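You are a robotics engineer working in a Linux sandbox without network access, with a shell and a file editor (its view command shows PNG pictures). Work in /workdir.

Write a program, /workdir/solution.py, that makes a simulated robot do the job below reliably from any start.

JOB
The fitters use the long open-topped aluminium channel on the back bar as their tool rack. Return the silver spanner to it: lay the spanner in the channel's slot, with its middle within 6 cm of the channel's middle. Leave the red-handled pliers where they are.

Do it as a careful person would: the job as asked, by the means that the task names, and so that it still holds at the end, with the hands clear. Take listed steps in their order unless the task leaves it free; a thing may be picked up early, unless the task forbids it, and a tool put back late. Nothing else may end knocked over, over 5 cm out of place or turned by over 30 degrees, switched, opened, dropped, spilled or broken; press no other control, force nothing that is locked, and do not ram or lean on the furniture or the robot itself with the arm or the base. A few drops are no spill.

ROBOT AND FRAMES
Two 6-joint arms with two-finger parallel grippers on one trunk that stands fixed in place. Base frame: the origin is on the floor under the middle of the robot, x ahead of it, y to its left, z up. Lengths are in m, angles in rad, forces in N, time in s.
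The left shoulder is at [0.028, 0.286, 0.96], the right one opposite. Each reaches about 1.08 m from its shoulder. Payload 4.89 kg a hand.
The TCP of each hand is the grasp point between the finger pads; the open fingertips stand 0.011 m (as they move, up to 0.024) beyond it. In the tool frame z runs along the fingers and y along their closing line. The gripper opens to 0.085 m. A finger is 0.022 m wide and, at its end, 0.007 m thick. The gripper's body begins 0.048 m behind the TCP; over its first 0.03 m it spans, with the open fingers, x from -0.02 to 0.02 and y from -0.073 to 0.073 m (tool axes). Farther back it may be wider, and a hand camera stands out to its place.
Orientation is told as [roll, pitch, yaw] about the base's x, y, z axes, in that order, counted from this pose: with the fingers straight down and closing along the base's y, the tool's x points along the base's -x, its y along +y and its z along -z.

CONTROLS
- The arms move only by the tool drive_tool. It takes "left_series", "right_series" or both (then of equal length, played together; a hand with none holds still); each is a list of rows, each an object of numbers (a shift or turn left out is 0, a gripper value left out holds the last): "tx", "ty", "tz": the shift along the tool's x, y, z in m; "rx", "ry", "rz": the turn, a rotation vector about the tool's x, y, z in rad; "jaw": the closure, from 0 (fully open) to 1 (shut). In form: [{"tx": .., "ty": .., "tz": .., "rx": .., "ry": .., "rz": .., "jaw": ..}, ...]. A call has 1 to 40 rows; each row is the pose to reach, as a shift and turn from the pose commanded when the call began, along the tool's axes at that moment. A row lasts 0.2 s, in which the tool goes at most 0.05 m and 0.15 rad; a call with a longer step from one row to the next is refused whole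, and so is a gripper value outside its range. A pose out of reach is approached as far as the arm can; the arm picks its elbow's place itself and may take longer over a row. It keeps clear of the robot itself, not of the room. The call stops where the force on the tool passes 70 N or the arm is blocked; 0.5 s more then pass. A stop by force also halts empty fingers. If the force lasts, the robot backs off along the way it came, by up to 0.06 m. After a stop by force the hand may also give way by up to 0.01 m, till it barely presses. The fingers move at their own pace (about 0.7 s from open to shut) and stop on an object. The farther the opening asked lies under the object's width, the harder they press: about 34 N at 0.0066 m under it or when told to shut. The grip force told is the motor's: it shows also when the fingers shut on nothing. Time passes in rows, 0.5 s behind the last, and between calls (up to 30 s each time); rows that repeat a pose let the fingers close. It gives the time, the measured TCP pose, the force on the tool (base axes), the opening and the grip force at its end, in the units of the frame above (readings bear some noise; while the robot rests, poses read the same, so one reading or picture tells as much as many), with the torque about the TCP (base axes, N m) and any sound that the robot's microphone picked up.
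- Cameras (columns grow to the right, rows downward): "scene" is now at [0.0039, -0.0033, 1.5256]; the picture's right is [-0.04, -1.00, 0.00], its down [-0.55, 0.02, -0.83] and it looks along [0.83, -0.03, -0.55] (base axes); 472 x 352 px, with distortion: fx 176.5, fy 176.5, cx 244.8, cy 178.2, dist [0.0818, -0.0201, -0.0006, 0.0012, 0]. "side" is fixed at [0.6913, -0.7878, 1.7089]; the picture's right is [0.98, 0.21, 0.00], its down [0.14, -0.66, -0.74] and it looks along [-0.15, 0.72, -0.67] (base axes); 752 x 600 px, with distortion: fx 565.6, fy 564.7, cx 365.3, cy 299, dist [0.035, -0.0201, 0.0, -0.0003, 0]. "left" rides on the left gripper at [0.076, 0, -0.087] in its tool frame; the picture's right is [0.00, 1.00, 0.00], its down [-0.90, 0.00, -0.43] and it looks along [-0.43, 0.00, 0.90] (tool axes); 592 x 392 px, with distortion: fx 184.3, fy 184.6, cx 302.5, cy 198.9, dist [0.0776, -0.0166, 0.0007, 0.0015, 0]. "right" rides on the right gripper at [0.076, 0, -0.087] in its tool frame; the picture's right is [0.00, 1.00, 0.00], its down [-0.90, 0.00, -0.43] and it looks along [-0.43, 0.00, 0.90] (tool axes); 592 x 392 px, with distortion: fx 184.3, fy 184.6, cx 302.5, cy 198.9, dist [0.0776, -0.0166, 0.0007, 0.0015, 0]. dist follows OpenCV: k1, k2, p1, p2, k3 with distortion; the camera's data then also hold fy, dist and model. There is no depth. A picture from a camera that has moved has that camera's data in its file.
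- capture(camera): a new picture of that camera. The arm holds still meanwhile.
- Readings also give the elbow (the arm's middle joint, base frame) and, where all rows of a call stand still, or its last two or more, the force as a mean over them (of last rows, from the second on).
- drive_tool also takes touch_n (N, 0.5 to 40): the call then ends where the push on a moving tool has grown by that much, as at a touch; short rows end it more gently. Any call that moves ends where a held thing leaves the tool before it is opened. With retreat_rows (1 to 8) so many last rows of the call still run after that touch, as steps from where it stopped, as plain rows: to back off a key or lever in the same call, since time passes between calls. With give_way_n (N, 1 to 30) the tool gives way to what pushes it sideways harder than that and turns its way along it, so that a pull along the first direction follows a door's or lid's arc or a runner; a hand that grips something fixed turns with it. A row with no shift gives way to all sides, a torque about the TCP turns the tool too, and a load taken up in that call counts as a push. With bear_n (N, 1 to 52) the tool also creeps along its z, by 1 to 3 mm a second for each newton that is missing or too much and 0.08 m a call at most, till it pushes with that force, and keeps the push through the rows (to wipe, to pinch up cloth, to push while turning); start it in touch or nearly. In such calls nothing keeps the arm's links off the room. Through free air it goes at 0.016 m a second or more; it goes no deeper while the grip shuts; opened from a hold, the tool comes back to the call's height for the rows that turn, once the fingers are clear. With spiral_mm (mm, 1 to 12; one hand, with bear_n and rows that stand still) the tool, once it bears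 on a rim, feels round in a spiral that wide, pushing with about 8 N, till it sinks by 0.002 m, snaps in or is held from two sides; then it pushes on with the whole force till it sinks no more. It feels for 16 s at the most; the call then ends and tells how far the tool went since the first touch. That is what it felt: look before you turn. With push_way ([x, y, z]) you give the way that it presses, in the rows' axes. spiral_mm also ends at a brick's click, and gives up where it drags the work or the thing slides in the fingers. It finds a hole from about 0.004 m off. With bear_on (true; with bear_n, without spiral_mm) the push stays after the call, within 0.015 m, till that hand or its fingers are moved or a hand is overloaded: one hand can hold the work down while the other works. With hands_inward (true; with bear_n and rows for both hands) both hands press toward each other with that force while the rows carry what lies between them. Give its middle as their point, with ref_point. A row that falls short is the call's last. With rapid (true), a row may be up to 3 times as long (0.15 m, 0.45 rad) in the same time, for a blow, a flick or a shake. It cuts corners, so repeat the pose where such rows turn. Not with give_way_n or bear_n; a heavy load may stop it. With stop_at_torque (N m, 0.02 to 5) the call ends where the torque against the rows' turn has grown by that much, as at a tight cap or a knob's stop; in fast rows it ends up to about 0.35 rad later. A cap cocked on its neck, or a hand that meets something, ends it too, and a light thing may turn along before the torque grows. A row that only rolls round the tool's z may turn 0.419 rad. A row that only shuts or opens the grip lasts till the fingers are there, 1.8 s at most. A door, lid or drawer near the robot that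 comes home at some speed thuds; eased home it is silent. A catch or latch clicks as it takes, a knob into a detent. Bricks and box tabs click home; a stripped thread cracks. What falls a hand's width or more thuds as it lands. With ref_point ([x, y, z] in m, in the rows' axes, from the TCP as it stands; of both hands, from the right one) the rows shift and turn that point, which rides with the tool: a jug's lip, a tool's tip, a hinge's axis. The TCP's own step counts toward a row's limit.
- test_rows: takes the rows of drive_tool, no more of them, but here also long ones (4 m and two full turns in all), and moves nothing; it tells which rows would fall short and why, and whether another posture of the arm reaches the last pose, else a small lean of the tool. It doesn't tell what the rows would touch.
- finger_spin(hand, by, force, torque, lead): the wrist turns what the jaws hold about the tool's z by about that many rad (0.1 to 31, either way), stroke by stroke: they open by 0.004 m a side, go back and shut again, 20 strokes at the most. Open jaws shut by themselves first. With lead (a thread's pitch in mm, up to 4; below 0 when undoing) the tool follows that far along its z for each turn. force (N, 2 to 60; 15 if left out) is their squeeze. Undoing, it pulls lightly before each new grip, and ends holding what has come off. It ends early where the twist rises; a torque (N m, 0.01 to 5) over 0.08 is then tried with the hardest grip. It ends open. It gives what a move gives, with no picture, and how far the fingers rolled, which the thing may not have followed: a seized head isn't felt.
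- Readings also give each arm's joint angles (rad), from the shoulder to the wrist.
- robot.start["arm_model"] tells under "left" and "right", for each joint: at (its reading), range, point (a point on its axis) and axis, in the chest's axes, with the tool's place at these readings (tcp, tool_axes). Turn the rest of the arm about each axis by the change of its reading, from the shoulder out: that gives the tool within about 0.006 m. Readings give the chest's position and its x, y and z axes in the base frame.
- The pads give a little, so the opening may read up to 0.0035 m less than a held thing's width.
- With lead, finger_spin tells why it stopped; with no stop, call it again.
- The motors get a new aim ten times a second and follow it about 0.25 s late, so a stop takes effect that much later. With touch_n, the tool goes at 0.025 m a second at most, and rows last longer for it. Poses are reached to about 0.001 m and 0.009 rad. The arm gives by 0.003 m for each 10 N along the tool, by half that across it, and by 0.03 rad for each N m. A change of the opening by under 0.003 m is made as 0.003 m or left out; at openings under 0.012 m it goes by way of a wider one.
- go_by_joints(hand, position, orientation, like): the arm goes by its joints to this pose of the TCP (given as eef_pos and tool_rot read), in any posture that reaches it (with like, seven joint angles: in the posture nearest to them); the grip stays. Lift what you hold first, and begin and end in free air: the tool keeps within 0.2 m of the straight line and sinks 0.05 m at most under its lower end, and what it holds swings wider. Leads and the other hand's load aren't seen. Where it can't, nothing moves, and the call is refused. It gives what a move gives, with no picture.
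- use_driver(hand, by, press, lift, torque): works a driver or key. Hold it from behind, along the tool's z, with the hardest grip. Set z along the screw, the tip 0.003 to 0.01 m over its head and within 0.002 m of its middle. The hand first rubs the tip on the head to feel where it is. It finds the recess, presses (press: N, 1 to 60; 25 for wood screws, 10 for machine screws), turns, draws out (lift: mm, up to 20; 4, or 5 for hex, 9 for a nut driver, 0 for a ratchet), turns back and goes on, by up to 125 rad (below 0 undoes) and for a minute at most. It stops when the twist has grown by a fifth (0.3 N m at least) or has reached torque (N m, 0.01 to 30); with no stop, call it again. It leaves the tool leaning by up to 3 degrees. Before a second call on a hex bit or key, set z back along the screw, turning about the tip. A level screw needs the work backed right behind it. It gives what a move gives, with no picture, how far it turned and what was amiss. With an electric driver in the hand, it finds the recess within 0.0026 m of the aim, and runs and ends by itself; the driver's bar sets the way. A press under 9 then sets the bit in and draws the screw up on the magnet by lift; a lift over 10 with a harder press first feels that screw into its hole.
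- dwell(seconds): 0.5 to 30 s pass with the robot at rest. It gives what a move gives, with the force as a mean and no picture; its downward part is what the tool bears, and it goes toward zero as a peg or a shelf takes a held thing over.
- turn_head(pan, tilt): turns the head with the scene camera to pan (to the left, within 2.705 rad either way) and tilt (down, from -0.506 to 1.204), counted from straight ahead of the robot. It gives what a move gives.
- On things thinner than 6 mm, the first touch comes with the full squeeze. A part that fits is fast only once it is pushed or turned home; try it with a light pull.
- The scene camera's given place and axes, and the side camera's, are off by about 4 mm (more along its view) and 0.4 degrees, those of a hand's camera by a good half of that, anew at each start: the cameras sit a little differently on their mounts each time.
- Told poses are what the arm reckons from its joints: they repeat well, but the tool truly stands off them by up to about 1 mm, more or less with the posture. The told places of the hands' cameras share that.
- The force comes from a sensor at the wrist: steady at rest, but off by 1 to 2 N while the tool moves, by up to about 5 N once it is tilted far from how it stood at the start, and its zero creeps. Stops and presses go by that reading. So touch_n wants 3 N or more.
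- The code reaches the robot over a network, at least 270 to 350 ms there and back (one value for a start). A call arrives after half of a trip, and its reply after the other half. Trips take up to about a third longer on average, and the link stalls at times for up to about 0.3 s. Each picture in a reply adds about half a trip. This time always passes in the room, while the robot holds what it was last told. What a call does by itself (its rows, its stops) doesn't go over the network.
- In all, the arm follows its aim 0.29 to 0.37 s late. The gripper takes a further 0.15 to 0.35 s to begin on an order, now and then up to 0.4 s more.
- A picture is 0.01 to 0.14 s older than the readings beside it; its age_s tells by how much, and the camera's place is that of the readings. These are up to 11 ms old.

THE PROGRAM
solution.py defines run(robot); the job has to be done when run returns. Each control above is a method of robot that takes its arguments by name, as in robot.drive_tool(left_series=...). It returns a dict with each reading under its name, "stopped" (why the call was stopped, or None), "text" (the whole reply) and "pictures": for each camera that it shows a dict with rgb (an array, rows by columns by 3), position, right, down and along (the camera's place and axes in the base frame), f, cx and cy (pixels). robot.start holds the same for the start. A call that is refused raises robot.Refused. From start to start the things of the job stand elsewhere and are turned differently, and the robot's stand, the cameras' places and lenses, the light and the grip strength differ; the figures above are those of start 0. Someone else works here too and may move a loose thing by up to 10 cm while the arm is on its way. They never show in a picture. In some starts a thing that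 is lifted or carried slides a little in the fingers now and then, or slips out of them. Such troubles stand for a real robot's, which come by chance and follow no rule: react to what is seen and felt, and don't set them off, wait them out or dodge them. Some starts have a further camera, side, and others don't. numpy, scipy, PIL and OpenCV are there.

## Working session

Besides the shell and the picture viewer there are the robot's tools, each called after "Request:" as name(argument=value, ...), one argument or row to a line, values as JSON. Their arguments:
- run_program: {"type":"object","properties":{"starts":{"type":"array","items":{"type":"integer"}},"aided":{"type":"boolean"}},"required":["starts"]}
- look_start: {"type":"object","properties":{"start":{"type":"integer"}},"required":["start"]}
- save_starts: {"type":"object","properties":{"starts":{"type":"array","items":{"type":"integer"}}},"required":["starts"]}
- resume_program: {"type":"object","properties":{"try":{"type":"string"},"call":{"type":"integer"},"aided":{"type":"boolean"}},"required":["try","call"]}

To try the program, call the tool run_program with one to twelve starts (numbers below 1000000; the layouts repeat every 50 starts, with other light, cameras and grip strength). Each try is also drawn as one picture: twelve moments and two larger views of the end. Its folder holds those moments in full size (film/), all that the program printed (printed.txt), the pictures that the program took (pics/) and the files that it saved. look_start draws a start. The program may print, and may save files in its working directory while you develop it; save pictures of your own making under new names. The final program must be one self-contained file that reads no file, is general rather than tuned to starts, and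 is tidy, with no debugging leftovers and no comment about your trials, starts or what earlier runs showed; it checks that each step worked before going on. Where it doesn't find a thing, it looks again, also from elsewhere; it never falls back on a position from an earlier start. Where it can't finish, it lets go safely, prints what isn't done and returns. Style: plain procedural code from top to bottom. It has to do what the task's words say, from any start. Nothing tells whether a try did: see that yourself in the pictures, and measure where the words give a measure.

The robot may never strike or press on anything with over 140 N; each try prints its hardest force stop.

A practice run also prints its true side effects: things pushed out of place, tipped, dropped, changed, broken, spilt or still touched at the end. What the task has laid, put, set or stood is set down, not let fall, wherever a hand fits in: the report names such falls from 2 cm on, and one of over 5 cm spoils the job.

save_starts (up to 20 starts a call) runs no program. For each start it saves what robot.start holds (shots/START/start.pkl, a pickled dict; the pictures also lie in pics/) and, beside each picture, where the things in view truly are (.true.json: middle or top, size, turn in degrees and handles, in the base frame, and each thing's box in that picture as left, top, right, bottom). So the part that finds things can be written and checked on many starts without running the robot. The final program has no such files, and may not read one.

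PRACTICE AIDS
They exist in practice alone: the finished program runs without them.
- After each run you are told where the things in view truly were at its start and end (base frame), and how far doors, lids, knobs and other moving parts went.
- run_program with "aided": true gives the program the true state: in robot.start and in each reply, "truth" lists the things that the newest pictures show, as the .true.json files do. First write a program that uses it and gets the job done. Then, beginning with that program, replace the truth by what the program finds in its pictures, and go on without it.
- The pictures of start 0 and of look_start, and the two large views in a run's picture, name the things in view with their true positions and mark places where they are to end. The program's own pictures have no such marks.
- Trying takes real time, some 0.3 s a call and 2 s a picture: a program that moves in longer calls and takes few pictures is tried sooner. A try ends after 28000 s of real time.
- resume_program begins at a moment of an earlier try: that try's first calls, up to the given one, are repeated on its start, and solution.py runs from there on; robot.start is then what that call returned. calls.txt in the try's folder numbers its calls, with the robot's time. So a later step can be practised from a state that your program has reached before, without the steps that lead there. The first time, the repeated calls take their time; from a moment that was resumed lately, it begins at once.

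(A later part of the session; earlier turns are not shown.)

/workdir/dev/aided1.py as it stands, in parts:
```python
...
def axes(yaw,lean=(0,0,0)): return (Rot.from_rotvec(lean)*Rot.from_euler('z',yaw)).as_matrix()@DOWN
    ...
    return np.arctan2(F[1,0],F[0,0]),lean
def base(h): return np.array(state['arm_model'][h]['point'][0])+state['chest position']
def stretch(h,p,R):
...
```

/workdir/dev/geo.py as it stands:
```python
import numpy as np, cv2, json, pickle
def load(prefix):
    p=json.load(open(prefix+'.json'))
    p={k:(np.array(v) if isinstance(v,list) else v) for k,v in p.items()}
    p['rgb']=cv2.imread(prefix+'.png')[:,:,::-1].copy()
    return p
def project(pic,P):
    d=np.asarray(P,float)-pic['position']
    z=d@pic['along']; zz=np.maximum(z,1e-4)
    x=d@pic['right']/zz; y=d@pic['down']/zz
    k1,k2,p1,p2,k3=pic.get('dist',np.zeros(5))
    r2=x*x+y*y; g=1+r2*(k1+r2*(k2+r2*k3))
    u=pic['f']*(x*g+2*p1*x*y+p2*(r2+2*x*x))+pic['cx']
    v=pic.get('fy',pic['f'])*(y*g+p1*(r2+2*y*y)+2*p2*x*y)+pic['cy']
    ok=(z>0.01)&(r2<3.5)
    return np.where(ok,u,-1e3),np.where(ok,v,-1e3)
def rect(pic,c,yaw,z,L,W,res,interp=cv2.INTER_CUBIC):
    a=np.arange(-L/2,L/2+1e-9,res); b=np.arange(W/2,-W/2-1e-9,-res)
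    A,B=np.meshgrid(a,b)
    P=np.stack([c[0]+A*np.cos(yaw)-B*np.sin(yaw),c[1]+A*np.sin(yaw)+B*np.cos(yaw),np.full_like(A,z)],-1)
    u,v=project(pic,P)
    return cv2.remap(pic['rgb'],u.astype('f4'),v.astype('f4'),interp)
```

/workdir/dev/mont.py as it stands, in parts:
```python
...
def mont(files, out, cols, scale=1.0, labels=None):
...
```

View /workdir/view/a.png

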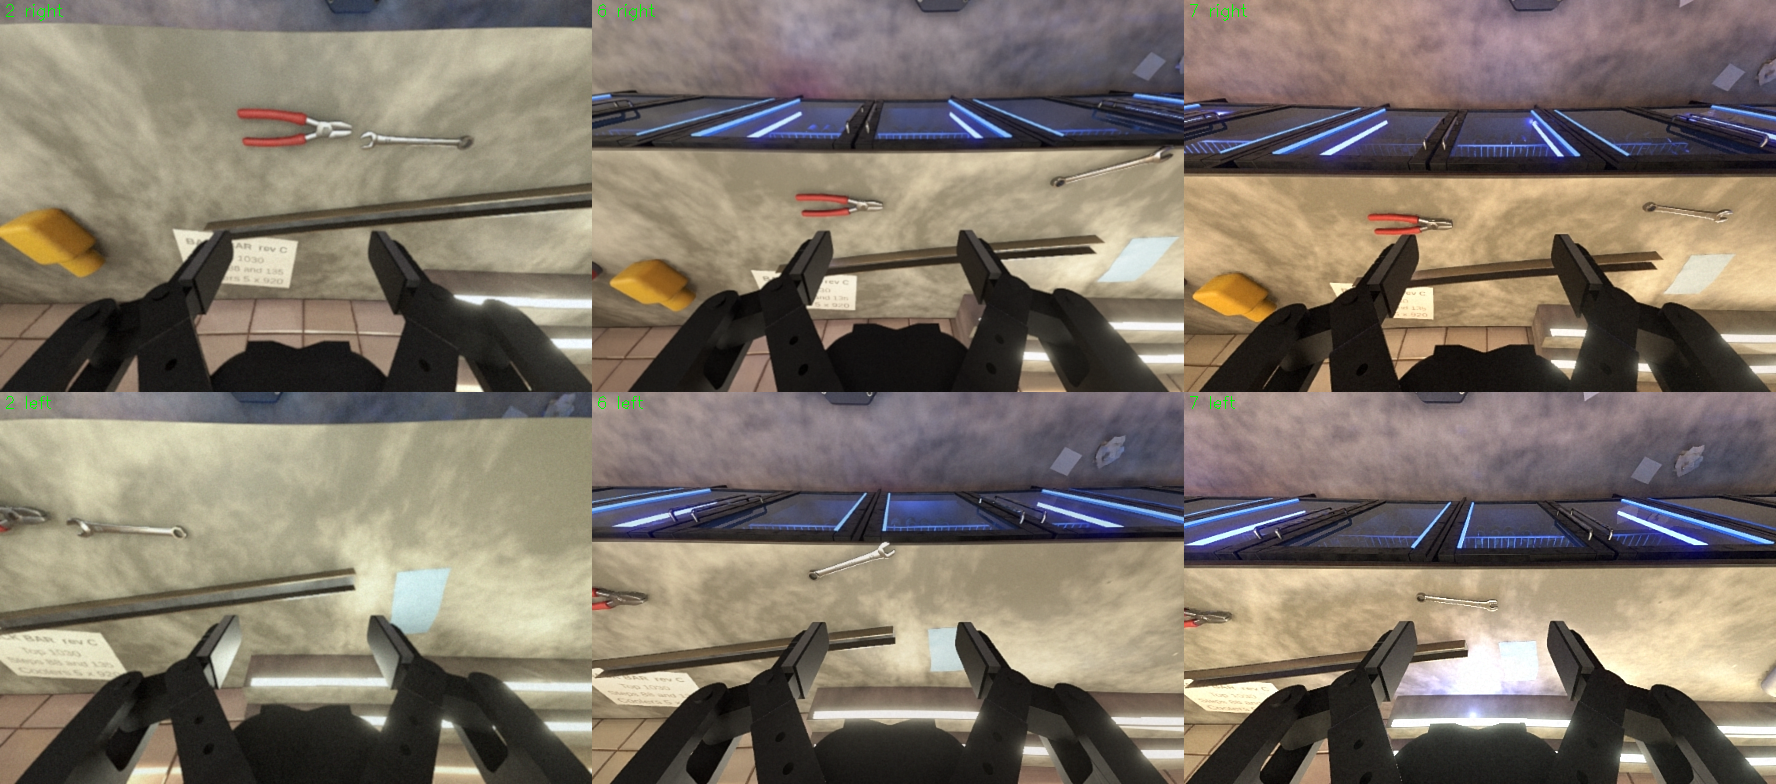

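```bash
cd /workdir; cat > dev/vis.py <<'E'
import cv2
import numpy as np
from scipy.spatial.transform import Rotation as Rot

UP = np.array([0.0, 0.0, 1.0])
TOOL_DOWN = np.diag([-1.0, 1.0, -1.0])
CHANNEL_LENGTH, CHANNEL_HALF, SLOT_HALF = 0.77, 0.020, 0.017
CHANNEL_HEIGHT, CHANNEL_FLOOR = 0.024, 0.003
SHANK_HEIGHT = 0.004

def wrap(angle):
    return (angle + np.pi) % (2 * np.pi) - np.pi

def heading(angle):
    return np.array([np.cos(angle), np.sin(angle), 0.0])

def tip_length(opening):
    return 0.0237 - 0.0127 * (opening / 0.085) ** 2.5

def project(view, points):
    d = np.asarray(points) - view["position"]
    depth = d @ view["along"]
    x = d @ view["right"] / np.maximum(depth, 1e-4)
    y = d @ view["down"] / np.maximum(depth, 1e-4)
    k1, k2, p1, p2, k3 = view.get("dist", np.zeros(5))
    r2 = x * x + y * y
    gain = 1 + r2 * (k1 + r2 * (k2 + r2 * k3))
    u = view["f"] * (x * gain + 2 * p1 * x * y + p2 * (r2 + 2 * x * x)) + view["cx"]
    v = view.get("fy", view["f"]) * (y * gain + p1 * (r2 + 2 * y * y) + 2 * p2 * x * y) + view["cy"]
    ahead = (depth > 0.01) & (r2 < 3.5)
    return np.stack([np.where(ahead, u, -99), np.where(ahead, v, -99)], -1).astype(np.float32)

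def sample(image, pixels):
    return cv2.remap(image, pixels, None, cv2.INTER_LINEAR, borderValue=0)

def blur(image, sigma):
    return cv2.GaussianBlur(image, (0, 0), sigma)

def edge_field(shade, free, soft):
    gx = cv2.Sobel(shade, cv2.CV_32F, 1, 0) / 8
    gy = cv2.Sobel(shade, cv2.CV_32F, 0, 1) / 8
    weight = free / (gx * gx + gy * gy + soft * soft)
    return np.dstack([(gx * gx - gy * gy) * weight, 2 * gx * gy * weight])

def gripper_mask(view, position, axes, opening):
    free = np.ones(view["rgb"].shape[:2], np.float32)
    free[:2], free[-2:], free[:, :2], free[:, -2:] = 0, 0, 0, 0
    inner, tip = opening / 2 - 0.001, tip_length(opening) + 0.002
    knuckle = tip - 0.042
    parts = [[(0.013, inner, 0.011, tip), (0.016, inner, 0.022, knuckle)],
             [(0.016, inner, 0.034, knuckle + 0.003), (0.020, 0.020 + inner * 0.75, 0.030, knuckle - 0.02)],
             [(0.022, inner, 0.034, knuckle), (0.022, 0.0, 0.080, -0.066)],
             [(0.026, 0.0, 0.03, -0.056), (0.040, 0.0, 0.04, -0.072)]]
    for part in parts:
        for side in (-1, 1):
            corners = np.array([(sx * x, side * (y + dy), z) for x, y, width, z in part for sx in (-1, 1) for dy in (0, width)])
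            d = corners @ axes.T + position - view["position"]
            px = np.stack([d @ view["right"], d @ view["down"]], -1) / (d @ view["along"])[:, None]
            px = px * (1 + 0.05 * np.minimum((px ** 2).sum(1), 2))[:, None] * view["f"] + [view["cx"], view["cy"]]
            cv2.fillConvexPoly(free, cv2.convexHull(np.int32(np.round(px))), 0)
    return cv2.erode(free, np.ones((5, 5), np.uint8))

def make_view(picture, position, axes, opening):
    view = dict(picture)
    rgb = np.asarray(picture["rgb"], np.float32)
    view["shade"] = blur(np.log(rgb.mean(2) + 20), 0.6)
    view["free"] = gripper_mask(view, position, axes, opening)
    return view
E
cat > dev/data.py <<'E'
import pickle, glob, numpy as np
from scipy.spatial.transform import Rotation as Rot
D=np.diag([-1.,1,-1])
def entries(pat='runs/004_start*'):
    out=[]
    for d in sorted(glob.glob('/workdir/'+pat)):
        try: L=pickle.load(open(d+'/log.pkl','rb'))
        except Exception: continue
        for k,e in enumerate(L):
            h=e['hand']; s=e['state']
            e['p']=np.array(s[h+'_eef_pos']); e['R']=Rot.from_euler('xyz',s[h+'_tool_rot']).as_matrix()@D; e['o']=s[h+'_opening']
            e['run']=d.split('/')[-1]; e['name']=f"{e['run'].replace('_start','s')}.{k}.{e['tag']}.{h[0]}"
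            out.append(e)
    return out
E
python3 - <<'E'
import sys; sys.path.insert(0,'dev')
from vis import *; from data import entries; from mont import mont
E=entries()
ims=[]
for tag in ('survey','low','over'):
  for run in ('004_start7','004_start5'):
    e=[e for e in E if e['tag']==tag and e['run']==run][0]
    v=make_view(e['pic'],e['p'],e['R'],e['o'])
    im=e['pic']['rgb'][:,:,::-1].copy()
    c,_=cv2.findContours((v['free']<0.5).astype('u1'),cv2.RETR_LIST,cv2.CHAIN_APPROX_NONE); cv2.drawContours(im,c,-1,(0,0,255),1)
    ims.append(im[170:])
mont(ims,'view/a.png',2,1.3)
E
```

```text
(no output)
```

View /workdir/view/a.png

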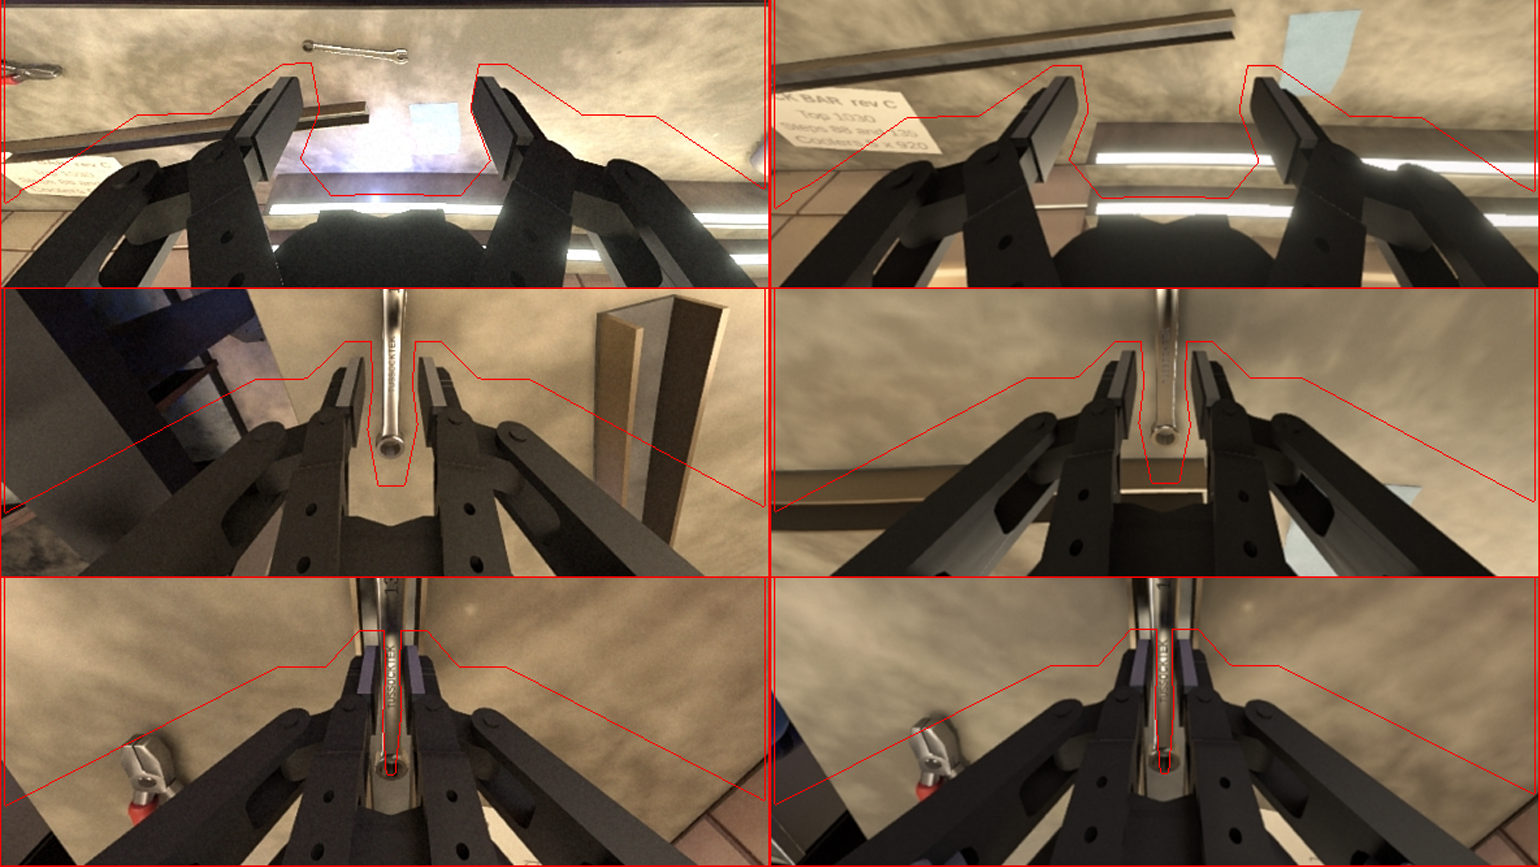

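```bash
cd /workdir; python3 - <<'E'
s=open('dev/vis.py').read()
s=s[:s.index('def gripper_mask')]
s+='''
FINGER_SHUT = np.array([(0, 23), (10, 22), (20, 28), (26, 55), (56, 61), (70, 70), (230, 195),
                        (0, 195), (0, 150), (4, 150), (4, 90), (0, 60)]) / 184.0
FINGER_OPEN = np.array([(67, 30), (78, 30), (98, 44), (126, 77), (195, 96), (215, 109), (295, 195),
                        (0, 195), (0, 130), (80, 130), (92, 105), (67, 55)]) / 184.0

def make_view(picture, opening):
    view = dict(picture)
    rgb = np.asarray(picture["rgb"], np.float32)
    free = np.zeros(rgb.shape[:2], np.float32)
    free[1:-1, 1:-1] = 1
    finger = FINGER_SHUT + (FINGER_OPEN - FINGER_SHUT) * opening / 0.085
    for side in (-1, 1):
        cv2.fillPoly(free, [np.int32(finger * [side, 1] * view["f"] + [view["cx"], view["cy"]])], 0)
    view["free"] = cv2.erode(free, np.ones((11, 11), np.uint8))
    view["shade"] = blur(np.log(rgb.mean(2) + 20), 0.6)
    return view

def plane_grid(centre, angle, half_length, half_width, cell):
    along = np.arange(-half_length, half_length + cell / 2, cell)
    across = np.arange(-half_width, half_width + cell / 2, cell)
    return centre + along[:, None, None] * heading(angle) + across[None, :, None] * heading(angle + np.pi / 2)

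def from_above(view, grid):
    pixels = project(view, grid)
    return sample(view["shade"], pixels), (sample(view["free"], pixels) > 0.99).astype(np.float32)

def local_mean(image, weight, sigma):
    return blur(image * weight, sigma) / np.maximum(blur(weight, sigma), 1e-3)

def counter_height(first, second):
    """Height at which the grain of the counter top coincides in two views."""
    middle = (first["position"] + second["position"]) / 2
    heights = np.arange(middle[2] - 0.5, middle[2] - 0.15, 0.002)
    scores = []
    for z in heights:
        grid = plane_grid(np.array([middle[0] + 0.25, middle[1], z]), 0, 0.3, 0.3, 0.004)
        grains, both = [], 1
        for view in (first, second):
            shade, seen = from_above(view, grid)
            grains.append(np.tanh((local_mean(shade, seen, 1) - local_mean(shade, seen, 4)) / 0.03))
            both = both * seen
        scores.append((grains[0] * grains[1] * both).sum() / (both.sum() + 1000))
    scores = np.array(scores)
    scores -= np.median(scores)
    return heights[scores.argmax()], scores

def channel_shades(across, eye_across, eye_height):
    """Expected brightness across the channel, along the sight lines through these points at rim height."""
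    spread = (across - eye_across) / eye_height
    at_floor = across + spread * (CHANNEL_HEIGHT - CHANNEL_FLOOR)
    at_counter = across + spread * CHANNEL_HEIGHT
    outer_wall = (np.abs(at_counter) < CHANNEL_HALF) | (at_counter * across < 0)
    return np.select([(np.abs(across) < SLOT_HALF) & (np.abs(at_floor) < SLOT_HALF),
                      np.abs(across) < SLOT_HALF, np.abs(across) < CHANNEL_HALF, outer_wall],
                     [-0.2, -1.0, 0.0, -0.6], 0.0).astype(np.float32)

def channel_response(view, centre, angle, half_length, margin, cell):
    """How well the channel's cross-section matches at each place along a line and each shift across it."""
    half_width = 0.064
    rim = centre + CHANNEL_HEIGHT * UP
    along = np.arange(-half_length, half_length + 1e-6, 0.004)
    across = np.arange(-round((half_width + margin) / cell), round((half_width + margin) / cell) + 1) * cell
    side = heading(angle + np.pi / 2)
    grid = rim + along[:, None, None] * heading(angle) + across[None, :, None] * side
    shade, seen = from_above(view, grid)
    eye = view["position"] - rim
    n = round(half_width / cell)
    model = channel_shades(np.arange(-n, n + 1) * cell, eye @ side, eye[2])
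    width = max(np.hypot(eye @ side, eye[2]) / view["f"] / cell, 1.0)
    kernel = cv2.getGaussianKernel(2 * int(3 * width) + 1, width, cv2.CV_32F).T
    slope = np.gradient(cv2.filter2D(shade, -1, kernel), axis=1)
    seen = cv2.erode(seen, np.ones(kernel.shape, np.uint8))
    model = np.gradient(cv2.filter2D(model[None], -1, kernel)[0])[None]
    slope = np.tanh(slope / np.abs(model).max()) * np.abs(model).max() * seen
    near = cv2.dilate((np.abs(model) > 0.05 * np.abs(model).max()).astype(np.float32), np.ones((1, 4 * int(width) + 1), np.uint8))
    energy = (model ** 2).sum()
    cover = cv2.filter2D(seen, -1, model ** 2 / energy)
    match = cv2.filter2D(slope, -1, model) / np.sqrt(energy * (cv2.filter2D(slope ** 2, -1, near).clip(0) + 0.1 * energy))
    keep = slice(n, -n)
    return along, across[keep], (match * (cover > 0.8))[:, keep], (cover > 0.8)[:, keep].astype(np.float32)

def fit_channel(views, centre, angle, half_length, margin, cell):
    """Refines a guessed centre line. Returns it with the match and the cover at each place along it."""
    for _ in range(2):
        responses = [channel_response(view, centre, angle, half_length, margin, cell) for view in views]
        along, across = responses[0][:2]
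        match, cover = (sum(r[k] for r in responses) for k in (2, 3))
        rows = np.arange(len(along), dtype=np.float32)[:, None] + np.zeros(len(across), np.float32)
        best = None
        for turn in np.arange(-margin, margin + 1e-9, cell / 2) / half_length:
            columns = (np.arange(len(across)) + turn * along[:, None] / cell).astype(np.float32)
            sheared = cv2.remap(match, columns, rows, cv2.INTER_LINEAR)
            total = sheared.sum(0)
            k = total.argmax()
            if best is None or total[k] > best[0]:
                best = total[k], turn, across[k], sheared[:, k], cv2.remap(cover, columns, rows, cv2.INTER_LINEAR)[:, k]
        _, turn, shift, match, cover = best
        centre, angle = centre + shift * heading(angle + np.pi / 2), angle + np.arctan(turn)
        margin = min(margin, 6 * cell)
    return centre, angle, along, match, cover

def channel_guesses(views, top):
    """Long dark bands with brighter counter on both sides."""
    cell, middle = 0.005, np.mean([view["position"] for view in views], 0)
    centre = np.array([middle[0] + 0.2, middle[1], top + CHANNEL_HEIGHT / 2])
    maps = [from_above(view, plane_grid(centre, 0, 0.75, 0.75, cell)) for view in views]
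    n = len(maps[0][0])
    guesses = []
    for degrees in range(0, 180, 2):
        turn = cv2.getRotationMatrix2D((n // 2, n // 2), -degrees, 1)
        votes = 0
        for shade, seen in maps:
            shade, seen = (cv2.warpAffine(image, turn, (n, n)) for image in (shade, seen))
            band, flank = cv2.blur(shade, (9, 3)), cv2.blur(shade, (3, 3))
            before, after = np.roll(flank, 11, 1), np.roll(flank, -11, 1)
            ridge = np.minimum(before, after) - band - 0.5 * np.abs(before - after)
            votes = votes + np.clip(ridge - 0.1, -0.1, 0.3) * (cv2.blur(seen, (25, 3)) > 0.99)
        votes = cv2.blur(votes, (1, round(CHANNEL_LENGTH / cell)), borderType=cv2.BORDER_CONSTANT)
        for _ in range(2):
            i, j = np.unravel_index(votes.argmax(), votes.shape)
            angle = np.radians(degrees)
            place = centre + cell * ((i - n // 2) * heading(angle) + (j - n // 2) * heading(angle + np.pi / 2))
            guesses.append((votes[i, j], np.array([place[0], place[1], top]), angle))
            votes[:, max(j - 10, 0):j + 11] = -1
    chosen = []
    for score, place, angle in sorted(guesses, key=lambda guess: -guess[0]):
        if score > 0 and all(abs((place - p) @ heading(a + np.pi / 2)) > 0.05 or abs(np.sin(angle - a)) > 0.15 for p, a in chosen):
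            chosen.append((place, angle))
    return chosen[:4]

def find_channel(views, top):
    found = []
    for centre, angle in channel_guesses(views, top):
        centre, angle, along, match, cover = fit_channel(views, centre, angle, 0.7, 0.03, 0.001)
        inside = np.abs(along[:, None] - along) < CHANNEL_LENGTH / 2
        gain = inside @ (match - 0.35 * cover) - ~inside @ np.clip(match - 0.35 * cover, 0, None)
        likely = along[gain > gain.max() - 1.0]
        k = gain.argmax()
        quality = match[inside[k]].sum() / (cover[inside[k]].sum() + 20)
        found.append((gain.max() * 0.004, quality, np.ptp(likely), centre + likely.mean() * heading(angle), angle))
    return sorted(found, key=lambda f: -f[0])
'''
open('dev/vis.py','w').write(s)
E
cat > dev/t1.py <<'E'
import sys,time; sys.path.insert(0,'/workdir/dev')
from vis import *; from data import entries
np.set_printoptions(precision=4,suppress=True,linewidth=200)
E=entries()
for run in sorted({e['run'] for e in E}):
    es=[e for e in E if e['run']==run and e['tag']=='survey']
    V=[make_view(e['pic'],e['o']) for e in es]
    t=time.time(); z,sc=counter_height(*V); k=sc.argmax(); sec=np.delete(sc,range(max(k-8,0),min(k+9,len(sc)))).max(); t1=time.time()-t
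    t=time.time(); F=find_channel(V,z); c=np.array(es[0]['truth']['aluminium channel']['centre'])
    g,q,amb,p,a=F[0]
    print(run,'z %.4f sc %.3f 2nd %.3f (%.1fs)'%(z,sc.max(),sec,t1),'| gain %.2f q %.2f amb %.3f along %.1f across %.1f ang %.2f'%(g,q,amb,1000*(p-c)@heading(np.radians(98)),1000*(p-c)@heading(np.radians(8)),np.degrees(a)),'| others',[(round(f[0],2),round(f[1],2)) for f in map(lambda f:(float(f[0]),float(f[1])),F[1:])],'%.1fs'%(time.time()-t))
E
python3 dev/t1.py
```

```text
004_start1 z 1.0264 sc 0.344 2nd 0.153 (0.5s) | gain 0.47 q 0.69 amb 0.008 along 2.0 across 1.7 ang 98.36 | others [(-0.0, 0.0), (-0.05, 0.12), (-0.06, 0.01)] 0.4s
004_start10 z 1.0281 sc 0.321 2nd 0.178 (0.5s) | gain 0.46 q 0.73 amb 0.008 along 0.6 across -0.8 ang 98.49 | others [(-0.09, 0.22), (-0.09, 0.0), (-0.11, 0.15)] 0.4s
004_start13 z 1.0303 sc 0.299 2nd 0.207 (0.5s) | gain 0.55 q 0.75 amb 0.020 along 6.5 across -4.0 ang 98.32 | others [(-0.07, 0.05), (-0.07, -0.0), (-0.07, 0.0)] 0.4s
004_start15 z 1.0244 sc 0.336 2nd 0.183 (0.5s) | gain 0.41 q 0.65 amb 0.020 along -0.5 across 5.0 ang 98.65 | others [(-0.04, 0.0), (-0.05, 0.09), (-0.11, 0.22)] 0.4s
004_start2 z 1.0898 sc 0.182 2nd 0.126 (0.5s) | gain 0.14 q 0.46 amb 0.032 along -9.6 across -50.2 ang 97.63 | others [(-0.0, -0.0), (-0.02, 0.0), (-0.08, 0.01)] 0.4s
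004_start4 z 1.0245 sc 0.349 2nd 0.239 (0.5s) | gain 0.60 q 0.77 amb 0.012 along 4.2 across 3.3 ang 98.20 | others [(0.01, 0.31), (-0.03, 0.0), (-0.04, 0.0)] 0.4s
004_start5 z 1.0283 sc 0.351 2nd 0.223 (0.5s) | gain 0.58 q 0.77 amb 0.016 along 2.4 across -1.1 ang 98.25 | others [(-0.0, 0.25), (-0.01, 0.21), (-0.02, 0.0)] 0.5s
004_start6 z 1.0261 sc 0.278 2nd 0.132 (0.5s) | gain 0.41 q 0.71 amb 0.016 along -3.7 across 2.1 ang 98.57 | others [(0.05, 0.41), (0.02, 0.32), (-0.01, 0.29)] 0.4s
004_start7 z 1.0342 sc 0.164 2nd 0.089 (0.5s) | gain 0.23 q 0.60 amb 0.020 along -9.3 across -3.7 ang 98.49 | others [(0.01, 0.32), (-0.01, 0.0), (-0.04, 0.28)] 0.4s
004_start8 z 1.0304 sc 0.305 2nd 0.228 (0.5s) | gain 0.54 q 0.76 amb 0.016 along 3.5 across 2.2 ang 98.20 | others [(-0.05, 0.0), (-0.05, 0.0), (-0.06, 0.02)] 0.4s
```

```bash
cd /workdir; cat > dev/t2.py <<'E'
import sys,time; sys.path.insert(0,'/workdir/dev')
from vis import *; from data import entries; from mont import mont
from geo import load
E=entries()
ims=[]
for run in ('004_start2',):
    es=[e for e in E if e['run']==run and e['tag']=='survey']
    V=[make_view(e['pic'],e['o']) for e in es]
    g=plane_grid(np.array([0.68,-0.01,1.03]),0,0.3,0.3,0.0015)
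    o=[from_above(v,g) for v in V]
    a=[np.clip((s-4.6)*150+120,0,255)*m for s,m in o]
    ims+=[a[0].astype('u1'),a[1].astype('u1'),np.dstack([a[0],a[1],a[1]]).astype('u1')]
mont(ims,'view/a.png',3,1.2)
for run in sorted({e['run'] for e in E}):
    es=[e for e in E if e['run']==run and e['tag']=='survey']
    out=[]
    for e in es:
        v0=make_view(load(f"runs/{run}/pics/000_{e['hand']}"),0.085); v1=make_view(e['pic'],e['o'])
        z,sc=counter_height(v0,v1)
        out.append('base %.3f z %.4f sc %.2f'%(np.linalg.norm(v0['position']-v1['position']),z,sc.max()))
    print(run,out)
E
python3 dev/t2.py
```

```text
004_start1 ['base 0.178 z 1.0315 sc 0.37', 'base 0.159 z 1.0314 sc 0.49']
004_start10 ['base 0.206 z 1.0328 sc 0.29', 'base 0.125 z 1.0338 sc 0.44']
004_start13 ['base 0.166 z 1.0304 sc 0.38', 'base 0.087 z 1.0304 sc 0.43']
004_start15 ['base 0.081 z 1.0301 sc 0.22', 'base 0.240 z 1.0350 sc 0.43']
004_start2 ['base 0.177 z 1.0293 sc 0.38', 'base 0.086 z 1.0441 sc 0.44']
004_start4 ['base 0.199 z 1.0301 sc 0.19', 'base 0.200 z 1.0270 sc 0.44']
004_start5 ['base 0.187 z 1.0371 sc 0.35', 'base 0.211 z 1.0308 sc 0.48']
004_start6 ['base 0.082 z 1.0132 sc 0.23', 'base 0.063 z 1.0265 sc 0.16']
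004_start7 ['base 0.171 z 1.0296 sc 0.20', 'base 0.187 z 1.0405 sc 0.24']
004_start8 ['base 0.174 z 1.0389 sc 0.39', 'base 0.162 z 1.0287 sc 0.40']
```

View /workdir/view/a.png

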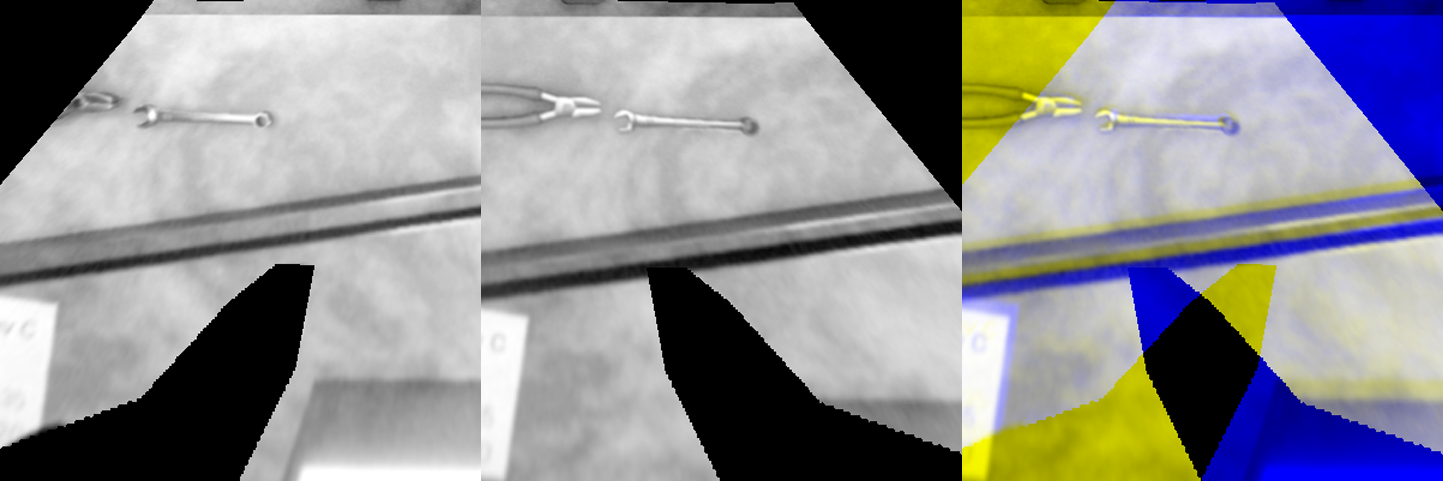

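```bash
cd /workdir; cat >> dev/vis.py <<'E'

def outline(points, height, step=2.5):
    """Evenly spread points and tangents along a line of (x, y) millimetres."""
    points = np.array(points, float)
    run = np.r_[0, np.cumsum(np.linalg.norm(np.diff(points, axis=0), axis=1))]
    at = np.linspace(0, run[-1], int(run[-1] / step) + 2)
    ends = np.stack([np.interp(at, run, points[:, 0]), np.interp(at, run, points[:, 1]), np.full(len(at), height)], 1) / 1000
    return np.stack([ends[:-1], ends[1:]])

CIRCLE = np.stack([np.cos(np.linspace(0, 2 * np.pi, 25)), np.sin(np.linspace(0, 2 * np.pi, 25))], 1)
SPANNER_PARTS = [
    [outline([(-64, 5.5), (0, 5.2), (40, 5.3), (58, 6.5)], 1, 5), outline([(-64, -6), (0, -6.3), (40, -7.3), (60, -9.7)], 1, 5)],
    [outline([(60, 7), (62.5, 10.5), (66, 13), (72, 14.6), (78, 13.5), (83, 10.5)], 0),
     outline([(82, 10.3), (68.5, 6.7), (67.5, 0.5), (71.8, -7.5), (86, -3.4)], 1),
     outline([(87, -5.5), (83, -10.2), (78, -12.6), (72, -13.2), (66, -12.2), (63, -10.3)], 0)],
    [outline(CIRCLE * 10.8 + [-76, -0.5], 3), outline(CIRCLE * 6.7 + [-76, -0.5], 3)]]
SPANNER_EDGES = np.concatenate([line for part in SPANNER_PARTS for line in part], 1)
SPANNER_PART = np.concatenate([np.full(line.shape[1], k) for k, part in enumerate(SPANNER_PARTS) for line in part])
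SPANNER_WEIGHTS = np.float32([(SPANNER_PART == k) / (SPANNER_PART == k).sum() for k in range(3)])

def spanner_axes(poses):
    poses = np.atleast_2d(poses)
    return Rot.from_euler("xyz", poses[:, [5, 4, 3]]).as_matrix()

def blend(parts, seen):
    """One score from those of shank, jaw and ring; a poor part counts heavily, a hidden one is neutral."""
    parts = parts + 0.15 * (1 - seen)
    return 0.5 * parts.mean(0) + 0.5 * parts.min(0)

def spanner_score(view, field, poses):
    """poses: rows of x, y, z, yaw, pitch, roll."""
    ends = np.einsum("nij,epj->enpi", spanner_axes(poses), SPANNER_EDGES) + poses[None, :, None, :3]
    first, second = project(view, ends)
    tangent = second - first
    tangent /= np.linalg.norm(tangent, axis=-1, keepdims=True) + 1e-6
    middle = (first + second) / 2
    edges = sample(field, middle)
    match = edges[..., 0] * (tangent[..., 1] ** 2 - tangent[..., 0] ** 2) - edges[..., 1] * 2 * tangent[..., 0] * tangent[..., 1]
    return SPANNER_WEIGHTS @ match.T, SPANNER_WEIGHTS @ sample(view["free"], middle).T

def fit_spanner(view, pose, spread):
    """Refines a pose by matching the outline; spread says how far each of its numbers may be off."""
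    random = np.random.default_rng(0)
    pose, spread = np.array(pose, float), np.array(spread, float)
    edges = edge_field(view["shade"], view["free"], 0.05)
    pixel = np.linalg.norm(pose[:3] - view["position"]) / view["f"]
    for scale, soften in ((1, 0.002), (0.6, 0.0015), (0.3, 0.001), (0.15, 0.0005)):
        field = blur(edges, max(soften / pixel, 0.6))
        for _ in range(3):
            poses = pose + random.normal(size=(200, 6)) * spread * scale * random.uniform(0.1, 0.7, (200, 1))
            poses[0] = pose
            parts, seen = spanner_score(view, field, poses)
            pose = poses[(parts + 0.15 * (1 - seen)).mean(0).argmax()]
    parts, seen = spanner_score(view, field, pose[None])
    return pose, float(blend(parts, seen)[0]), parts[:, 0], seen[:, 0]

def spanner_guesses(view, centre, reach, count):
    """Flat poses at the height of centre at which the outline matches roughly."""
    cell = 0.002
    grid = plane_grid(centre, 0, reach + 0.09, reach + 0.09, cell / 2)
    shade, seen = from_above(view, grid)
    seen = cv2.erode(seen, np.ones((3, 3), np.uint8))
    field = blur(edge_field(shade, seen, 0.025), 1.5)[::2, ::2]
    seen, grid = seen[::2, ::2], grid[::2, ::2]
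    best, best_yaw = np.full(seen.shape, -1.0), np.zeros(seen.shape)
    for yaw in np.radians(np.arange(0, 360, 3)):
        first, second = SPANNER_EDGES @ Rot.from_euler("z", yaw).as_matrix().T
        direction = 2 * np.arctan2(*(second - first).T[1::-1])
        rows, columns = np.int32(np.round((first + second).T[:2] / 2 / cell)) + 45
        parts = []
        for weights in SPANNER_WEIGHTS:
            kernels = np.zeros((2, 91, 91), np.float32)
            np.add.at(kernels[0], (rows, columns), weights * np.cos(direction))
            np.add.at(kernels[1], (rows, columns), -weights * np.sin(direction))
            parts.append(sum(cv2.filter2D(field[..., k], -1, kernels[k], borderType=cv2.BORDER_CONSTANT) for k in (0, 1)))
        score = blend(np.array(parts), 1)
        best_yaw[score > best] = yaw
        best = np.maximum(best, score)
    guesses = []
    for _ in range(count):
        i, j = np.unravel_index(best.argmax(), best.shape)
        guesses.append((np.r_[grid[i, j], best_yaw[i, j], 0, 0], best[i, j]))
        best[max(i - 6, 0):i + 7, max(j - 6, 0):j + 7] = -1
    return guesses

def find_spanner(view, centre, reach, count=6):
    fits = []
    for pose, rough in spanner_guesses(view, centre, reach, count):
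        for roll in (0, np.pi):
            fits.append(fit_spanner(view, pose + [0, 0, 0, 0, 0, roll], [0.004, 0.004, 0.003, 0.04, 0, 0]) + (rough,))
    return sorted(fits, key=lambda fit: -fit[1])
E
cat > dev/t3.py <<'E'
import sys,time; sys.path.insert(0,'/workdir/dev')
from vis import *; from data import entries
np.set_printoptions(precision=2,suppress=True,linewidth=200)
E=entries()
for e in E:
    if e['tag'] not in sys.argv[1:]: continue
    v=make_view(e['pic'],e['o']); t=time.time()
    if e['tag']=='survey': F=find_spanner(v,np.array([0.68,v['position'][1],1.034]),0.33)
    else: F=find_spanner(v,np.array([*e['p'][:2],1.034]),0.12)
    T=e['truth']['spanner']; c=np.array(T['centre'])
    ok=[f for f in F if np.linalg.norm(f[0][:2]-c[:2])<0.02 and abs(wrap(f[0][3]-np.radians(T['yaw'])))<0.2]
    bad=[f for f in F if np.linalg.norm(f[0][:2]-c[:2])>0.03]
    s='%-22s dist %.2f'%(e['name'],np.linalg.norm(v['position']-c))
    if ok:
        f=ok[0]; m=[g[1] for g in ok if abs(g[0][5]-f[0][5])>1]
        s+=' true %.2f(r%.2f) %s err %s %.1f roll %d mir %.2f'%(f[1],f[4],f[2],1000*(f[0][:3]-c),np.degrees(wrap(f[0][3]-np.radians(T['yaw']))),f[0][5],m[0] if m else 0)
    else: s+=' MISSED'
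    if bad: s+=' | false %.2f at %s'%(bad[0][1],bad[0][0][:2])
    print(s,'%.0fs'%(time.time()-t))
E
python3 dev/t3.py survey hover
```

```text
004s1.0.survey.l       dist 0.43 true 0.42(r0.42) [0.39 0.34 0.75] err [ 2.15 -0.89 -3.48] -0.6 roll 0 mir 0.32 | false 0.44 at [0.66 0.14] 14s
004s1.1.survey.r       dist 0.37 true 0.42(r0.34) [0.62 0.37 0.43] err [-3.07 -0.42 -0.43] -1.9 roll 0 mir 0.26 | false 0.46 at [0.67 0.07] 12s
004s1.2.hover.r        dist 0.21 true 0.53(r0.49) [0.7  0.73 0.44] err [ 1.55 -0.31 -0.06] -1.1 roll 0 mir 0.47 | false 0.35 at [ 0.4  -0.13] 3s
004s10.0.survey.l      dist 0.43 true 0.53(r0.42) [0.68 0.56 0.49] err [-1.74 -0.55  0.54] -0.2 roll 0 mir 0.44 | false 0.42 at [0.69 0.14] 12s
004s10.1.survey.r      dist 0.37 true 0.46(r0.42) [0.61 0.42 0.45] err [-2.55 -4.77  2.45] -0.3 roll 0 mir 0.33 | false 0.47 at [0.71 0.09] 11s
004s10.2.hover.r       dist 0.21 true 0.48(r0.39) [0.67 0.53 0.42] err [ 0.54 -3.81  2.29] -1.0 roll 0 mir 0.39 | false 0.19 at [ 0.49 -0.09] 3s
004s13.0.survey.l      dist 0.36 true 0.57(r0.51) [0.75 0.47 0.76] err [-0.99 -3.84 -7.57] 0.2 roll 0 mir 0.44 | false 0.49 at [0.65 0.19] 12s
004s13.1.survey.r      dist 0.42 MISSED | false 0.45 at [0.67 0.06] 12s
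004s13.2.hover.r       dist 0.21 true 0.71(r0.55) [0.7  0.72 0.72] err [ 1.03 -2.95  1.86] 0.0 roll 0 mir 0.51 | false 0.20 at [0.64 0.02] 3s
004s13.4.hover.r       dist 0.21 true 0.72(r0.22) [0.71 0.73 0.76] err [ 0.73 -2.46  1.52] -0.3 roll 0 mir 0.52 | false 0.29 at [ 0.67 -0.02] 3s
004s15.0.survey.l      dist 0.34 true 0.55(r0.48) [0.69 0.49 0.68] err [ 3.31  1.08 -0.83] -0.2 roll 0 mir 0.45 | false 0.51 at [0.71 0.24] 11s
004s15.1.survey.r      dist 0.66 MISSED | false 0.43 at [0.7  0.12] 11s
004s15.2.hover.l       dist 0.21 true 0.67(r0.50) [0.8  0.62 0.74] err [ 2.27 -3.53  1.44] 0.0 roll 0 mir 0.46 | false 0.23 at [0.36 0.38] 3s
004s15.4.hover.l       dist 0.21 true 0.64(r0.50) [0.79 0.59 0.71] err [ 2.42 -4.19  1.32] -0.1 roll 0 mir 0.46 | false 0.25 at [0.69 0.23] 3s
004s2.0.survey.l       dist 0.43 true 0.44(r0.36) [0.56 0.42 0.43] err [-3.23  0.1  -3.97] 0.1 roll 0 mir 0.33 | false 0.44 at [0.65 0.24] 12s
004s2.1.survey.r       dist 0.37 true 0.46(r0.36) [0.66 0.47 0.41] err [-0.24 -2.7   6.76] -1.0 roll 0 mir 0.31 | false 0.46 at [0.69 0.03] 11s
004s2.2.hover.r        dist 0.21 true 0.55(r0.41) [0.51 0.66 0.62] err [ 2.46 -2.28  6.87] -0.8 roll 0 mir 0.48 | false 0.25 at [ 0.53 -0.1 ] 3s
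004s4.0.survey.l       dist 0.33 true 0.63(r0.54) [0.68 0.59 0.73] err [-0.71  2.99  2.04] -1.5 roll 0 mir 0.47 | false 0.40 at [0.64 0.24] 11s
004s4.1.survey.r       dist 0.64 MISSED | false 0.44 at [0.69 0.04] 12s
004s4.2.hover.l        dist 0.21 true 0.58(r0.51) [0.68 0.67 0.54] err [-2.94  0.51  1.  ] -1.0 roll 0 mir 0.46 | false 0.25 at [0.38 0.28] 3s
004s4.7.hover.l        dist 0.21 true 0.54(r0.48) [0.59 0.7  0.49] err [-3.22 -0.05  1.97] 0.2 roll 0 mir 0.43 | false 0.25 at [0.65 0.2 ] 3s
004s5.0.survey.l       dist 0.32 true 0.49(r0.42) [0.84 0.52 0.4 ] err [-2.8   0.64  3.  ] 0.7 roll 0 mir 0.37 | false 0.45 at [0.66 0.25] 11s
004s5.1.survey.r       dist 0.60 MISSED | false 0.41 at [0.68 0.03] 11s
004s5.2.hover.l        dist 0.21 true 0.44(r0.35) [0.61 0.6  0.37] err [-2.14 -0.37  3.57] -0.0 roll 0 mir 0.33 | false 0.20 at [0.54 0.29] 3s
004s6.0.survey.l       dist 0.35 true 0.52(r0.46) [0.7  0.57 0.47] err [ 1.16 -3.67 -0.77] 0.1 roll 0 mir 0.49 | false 0.37 at [0.54 0.28] 11s
004s6.1.survey.r       dist 0.51 MISSED | false 0.37 at [0.55 0.08] 11s
004s6.2.hover.r        dist 0.21 true 0.57(r0.47) [0.66 0.49 0.81] err [ 0.77 -3.33 -2.42] -0.1 roll 0 mir 0.53 | false 0.21 at [0.41 0.11] 3s
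004s7.0.survey.l       dist 0.40 true 0.51(r0.42) [0.63 0.48 0.49] err [-0.15 -6.7  -1.3 ] 0.5 roll 0 mir 0.46 | false 0.34 at [ 0.51 -0.06] 11s
004s7.1.survey.r       dist 0.56 MISSED | false 0.38 at [ 0.53 -0.59] 10s
004s7.2.hover.r        dist 0.21 true 0.57(r0.41) [0.69 0.65 0.53] err [-1.95 -1.99  4.94] -0.8 roll 0 mir 0.48 | false 0.26 at [0.85 0.08] 2s
004s8.0.survey.l       dist 0.34 true 0.43(r0.42) [0.72 0.35 0.45] err [0.15 1.02 0.75] 0.8 roll 0 mir 0.38 | false 0.47 at [0.7  0.24] 11s
004s8.1.survey.r       dist 0.59 MISSED | false 0.44 at [0.73 0.1 ] 11s
004s8.2.hover.l        dist 0.21 true 0.61(r0.40) [0.76 0.71 0.54] err [ 1.56 -1.04  4.05] -0.1 roll 0 mir 0.44 | false 0.27 at [0.45 0.34] 3s
004s8.4.hover.l        dist 0.21 true 0.69(r0.40) [0.74 0.71 0.67] err [ 1.54 -0.64  4.78] -0.5 roll 0 mir 0.42 | false 0.27 at [0.39 0.41] 3s
004s8.9.hover.l        dist 0.21 true 0.55(r0.43) [0.77 0.7  0.46] err [ 1.73 -0.81  4.39] 0.0 roll 0 mir 0.43 | false 0.20 at [0.67 0.23] 3s
```

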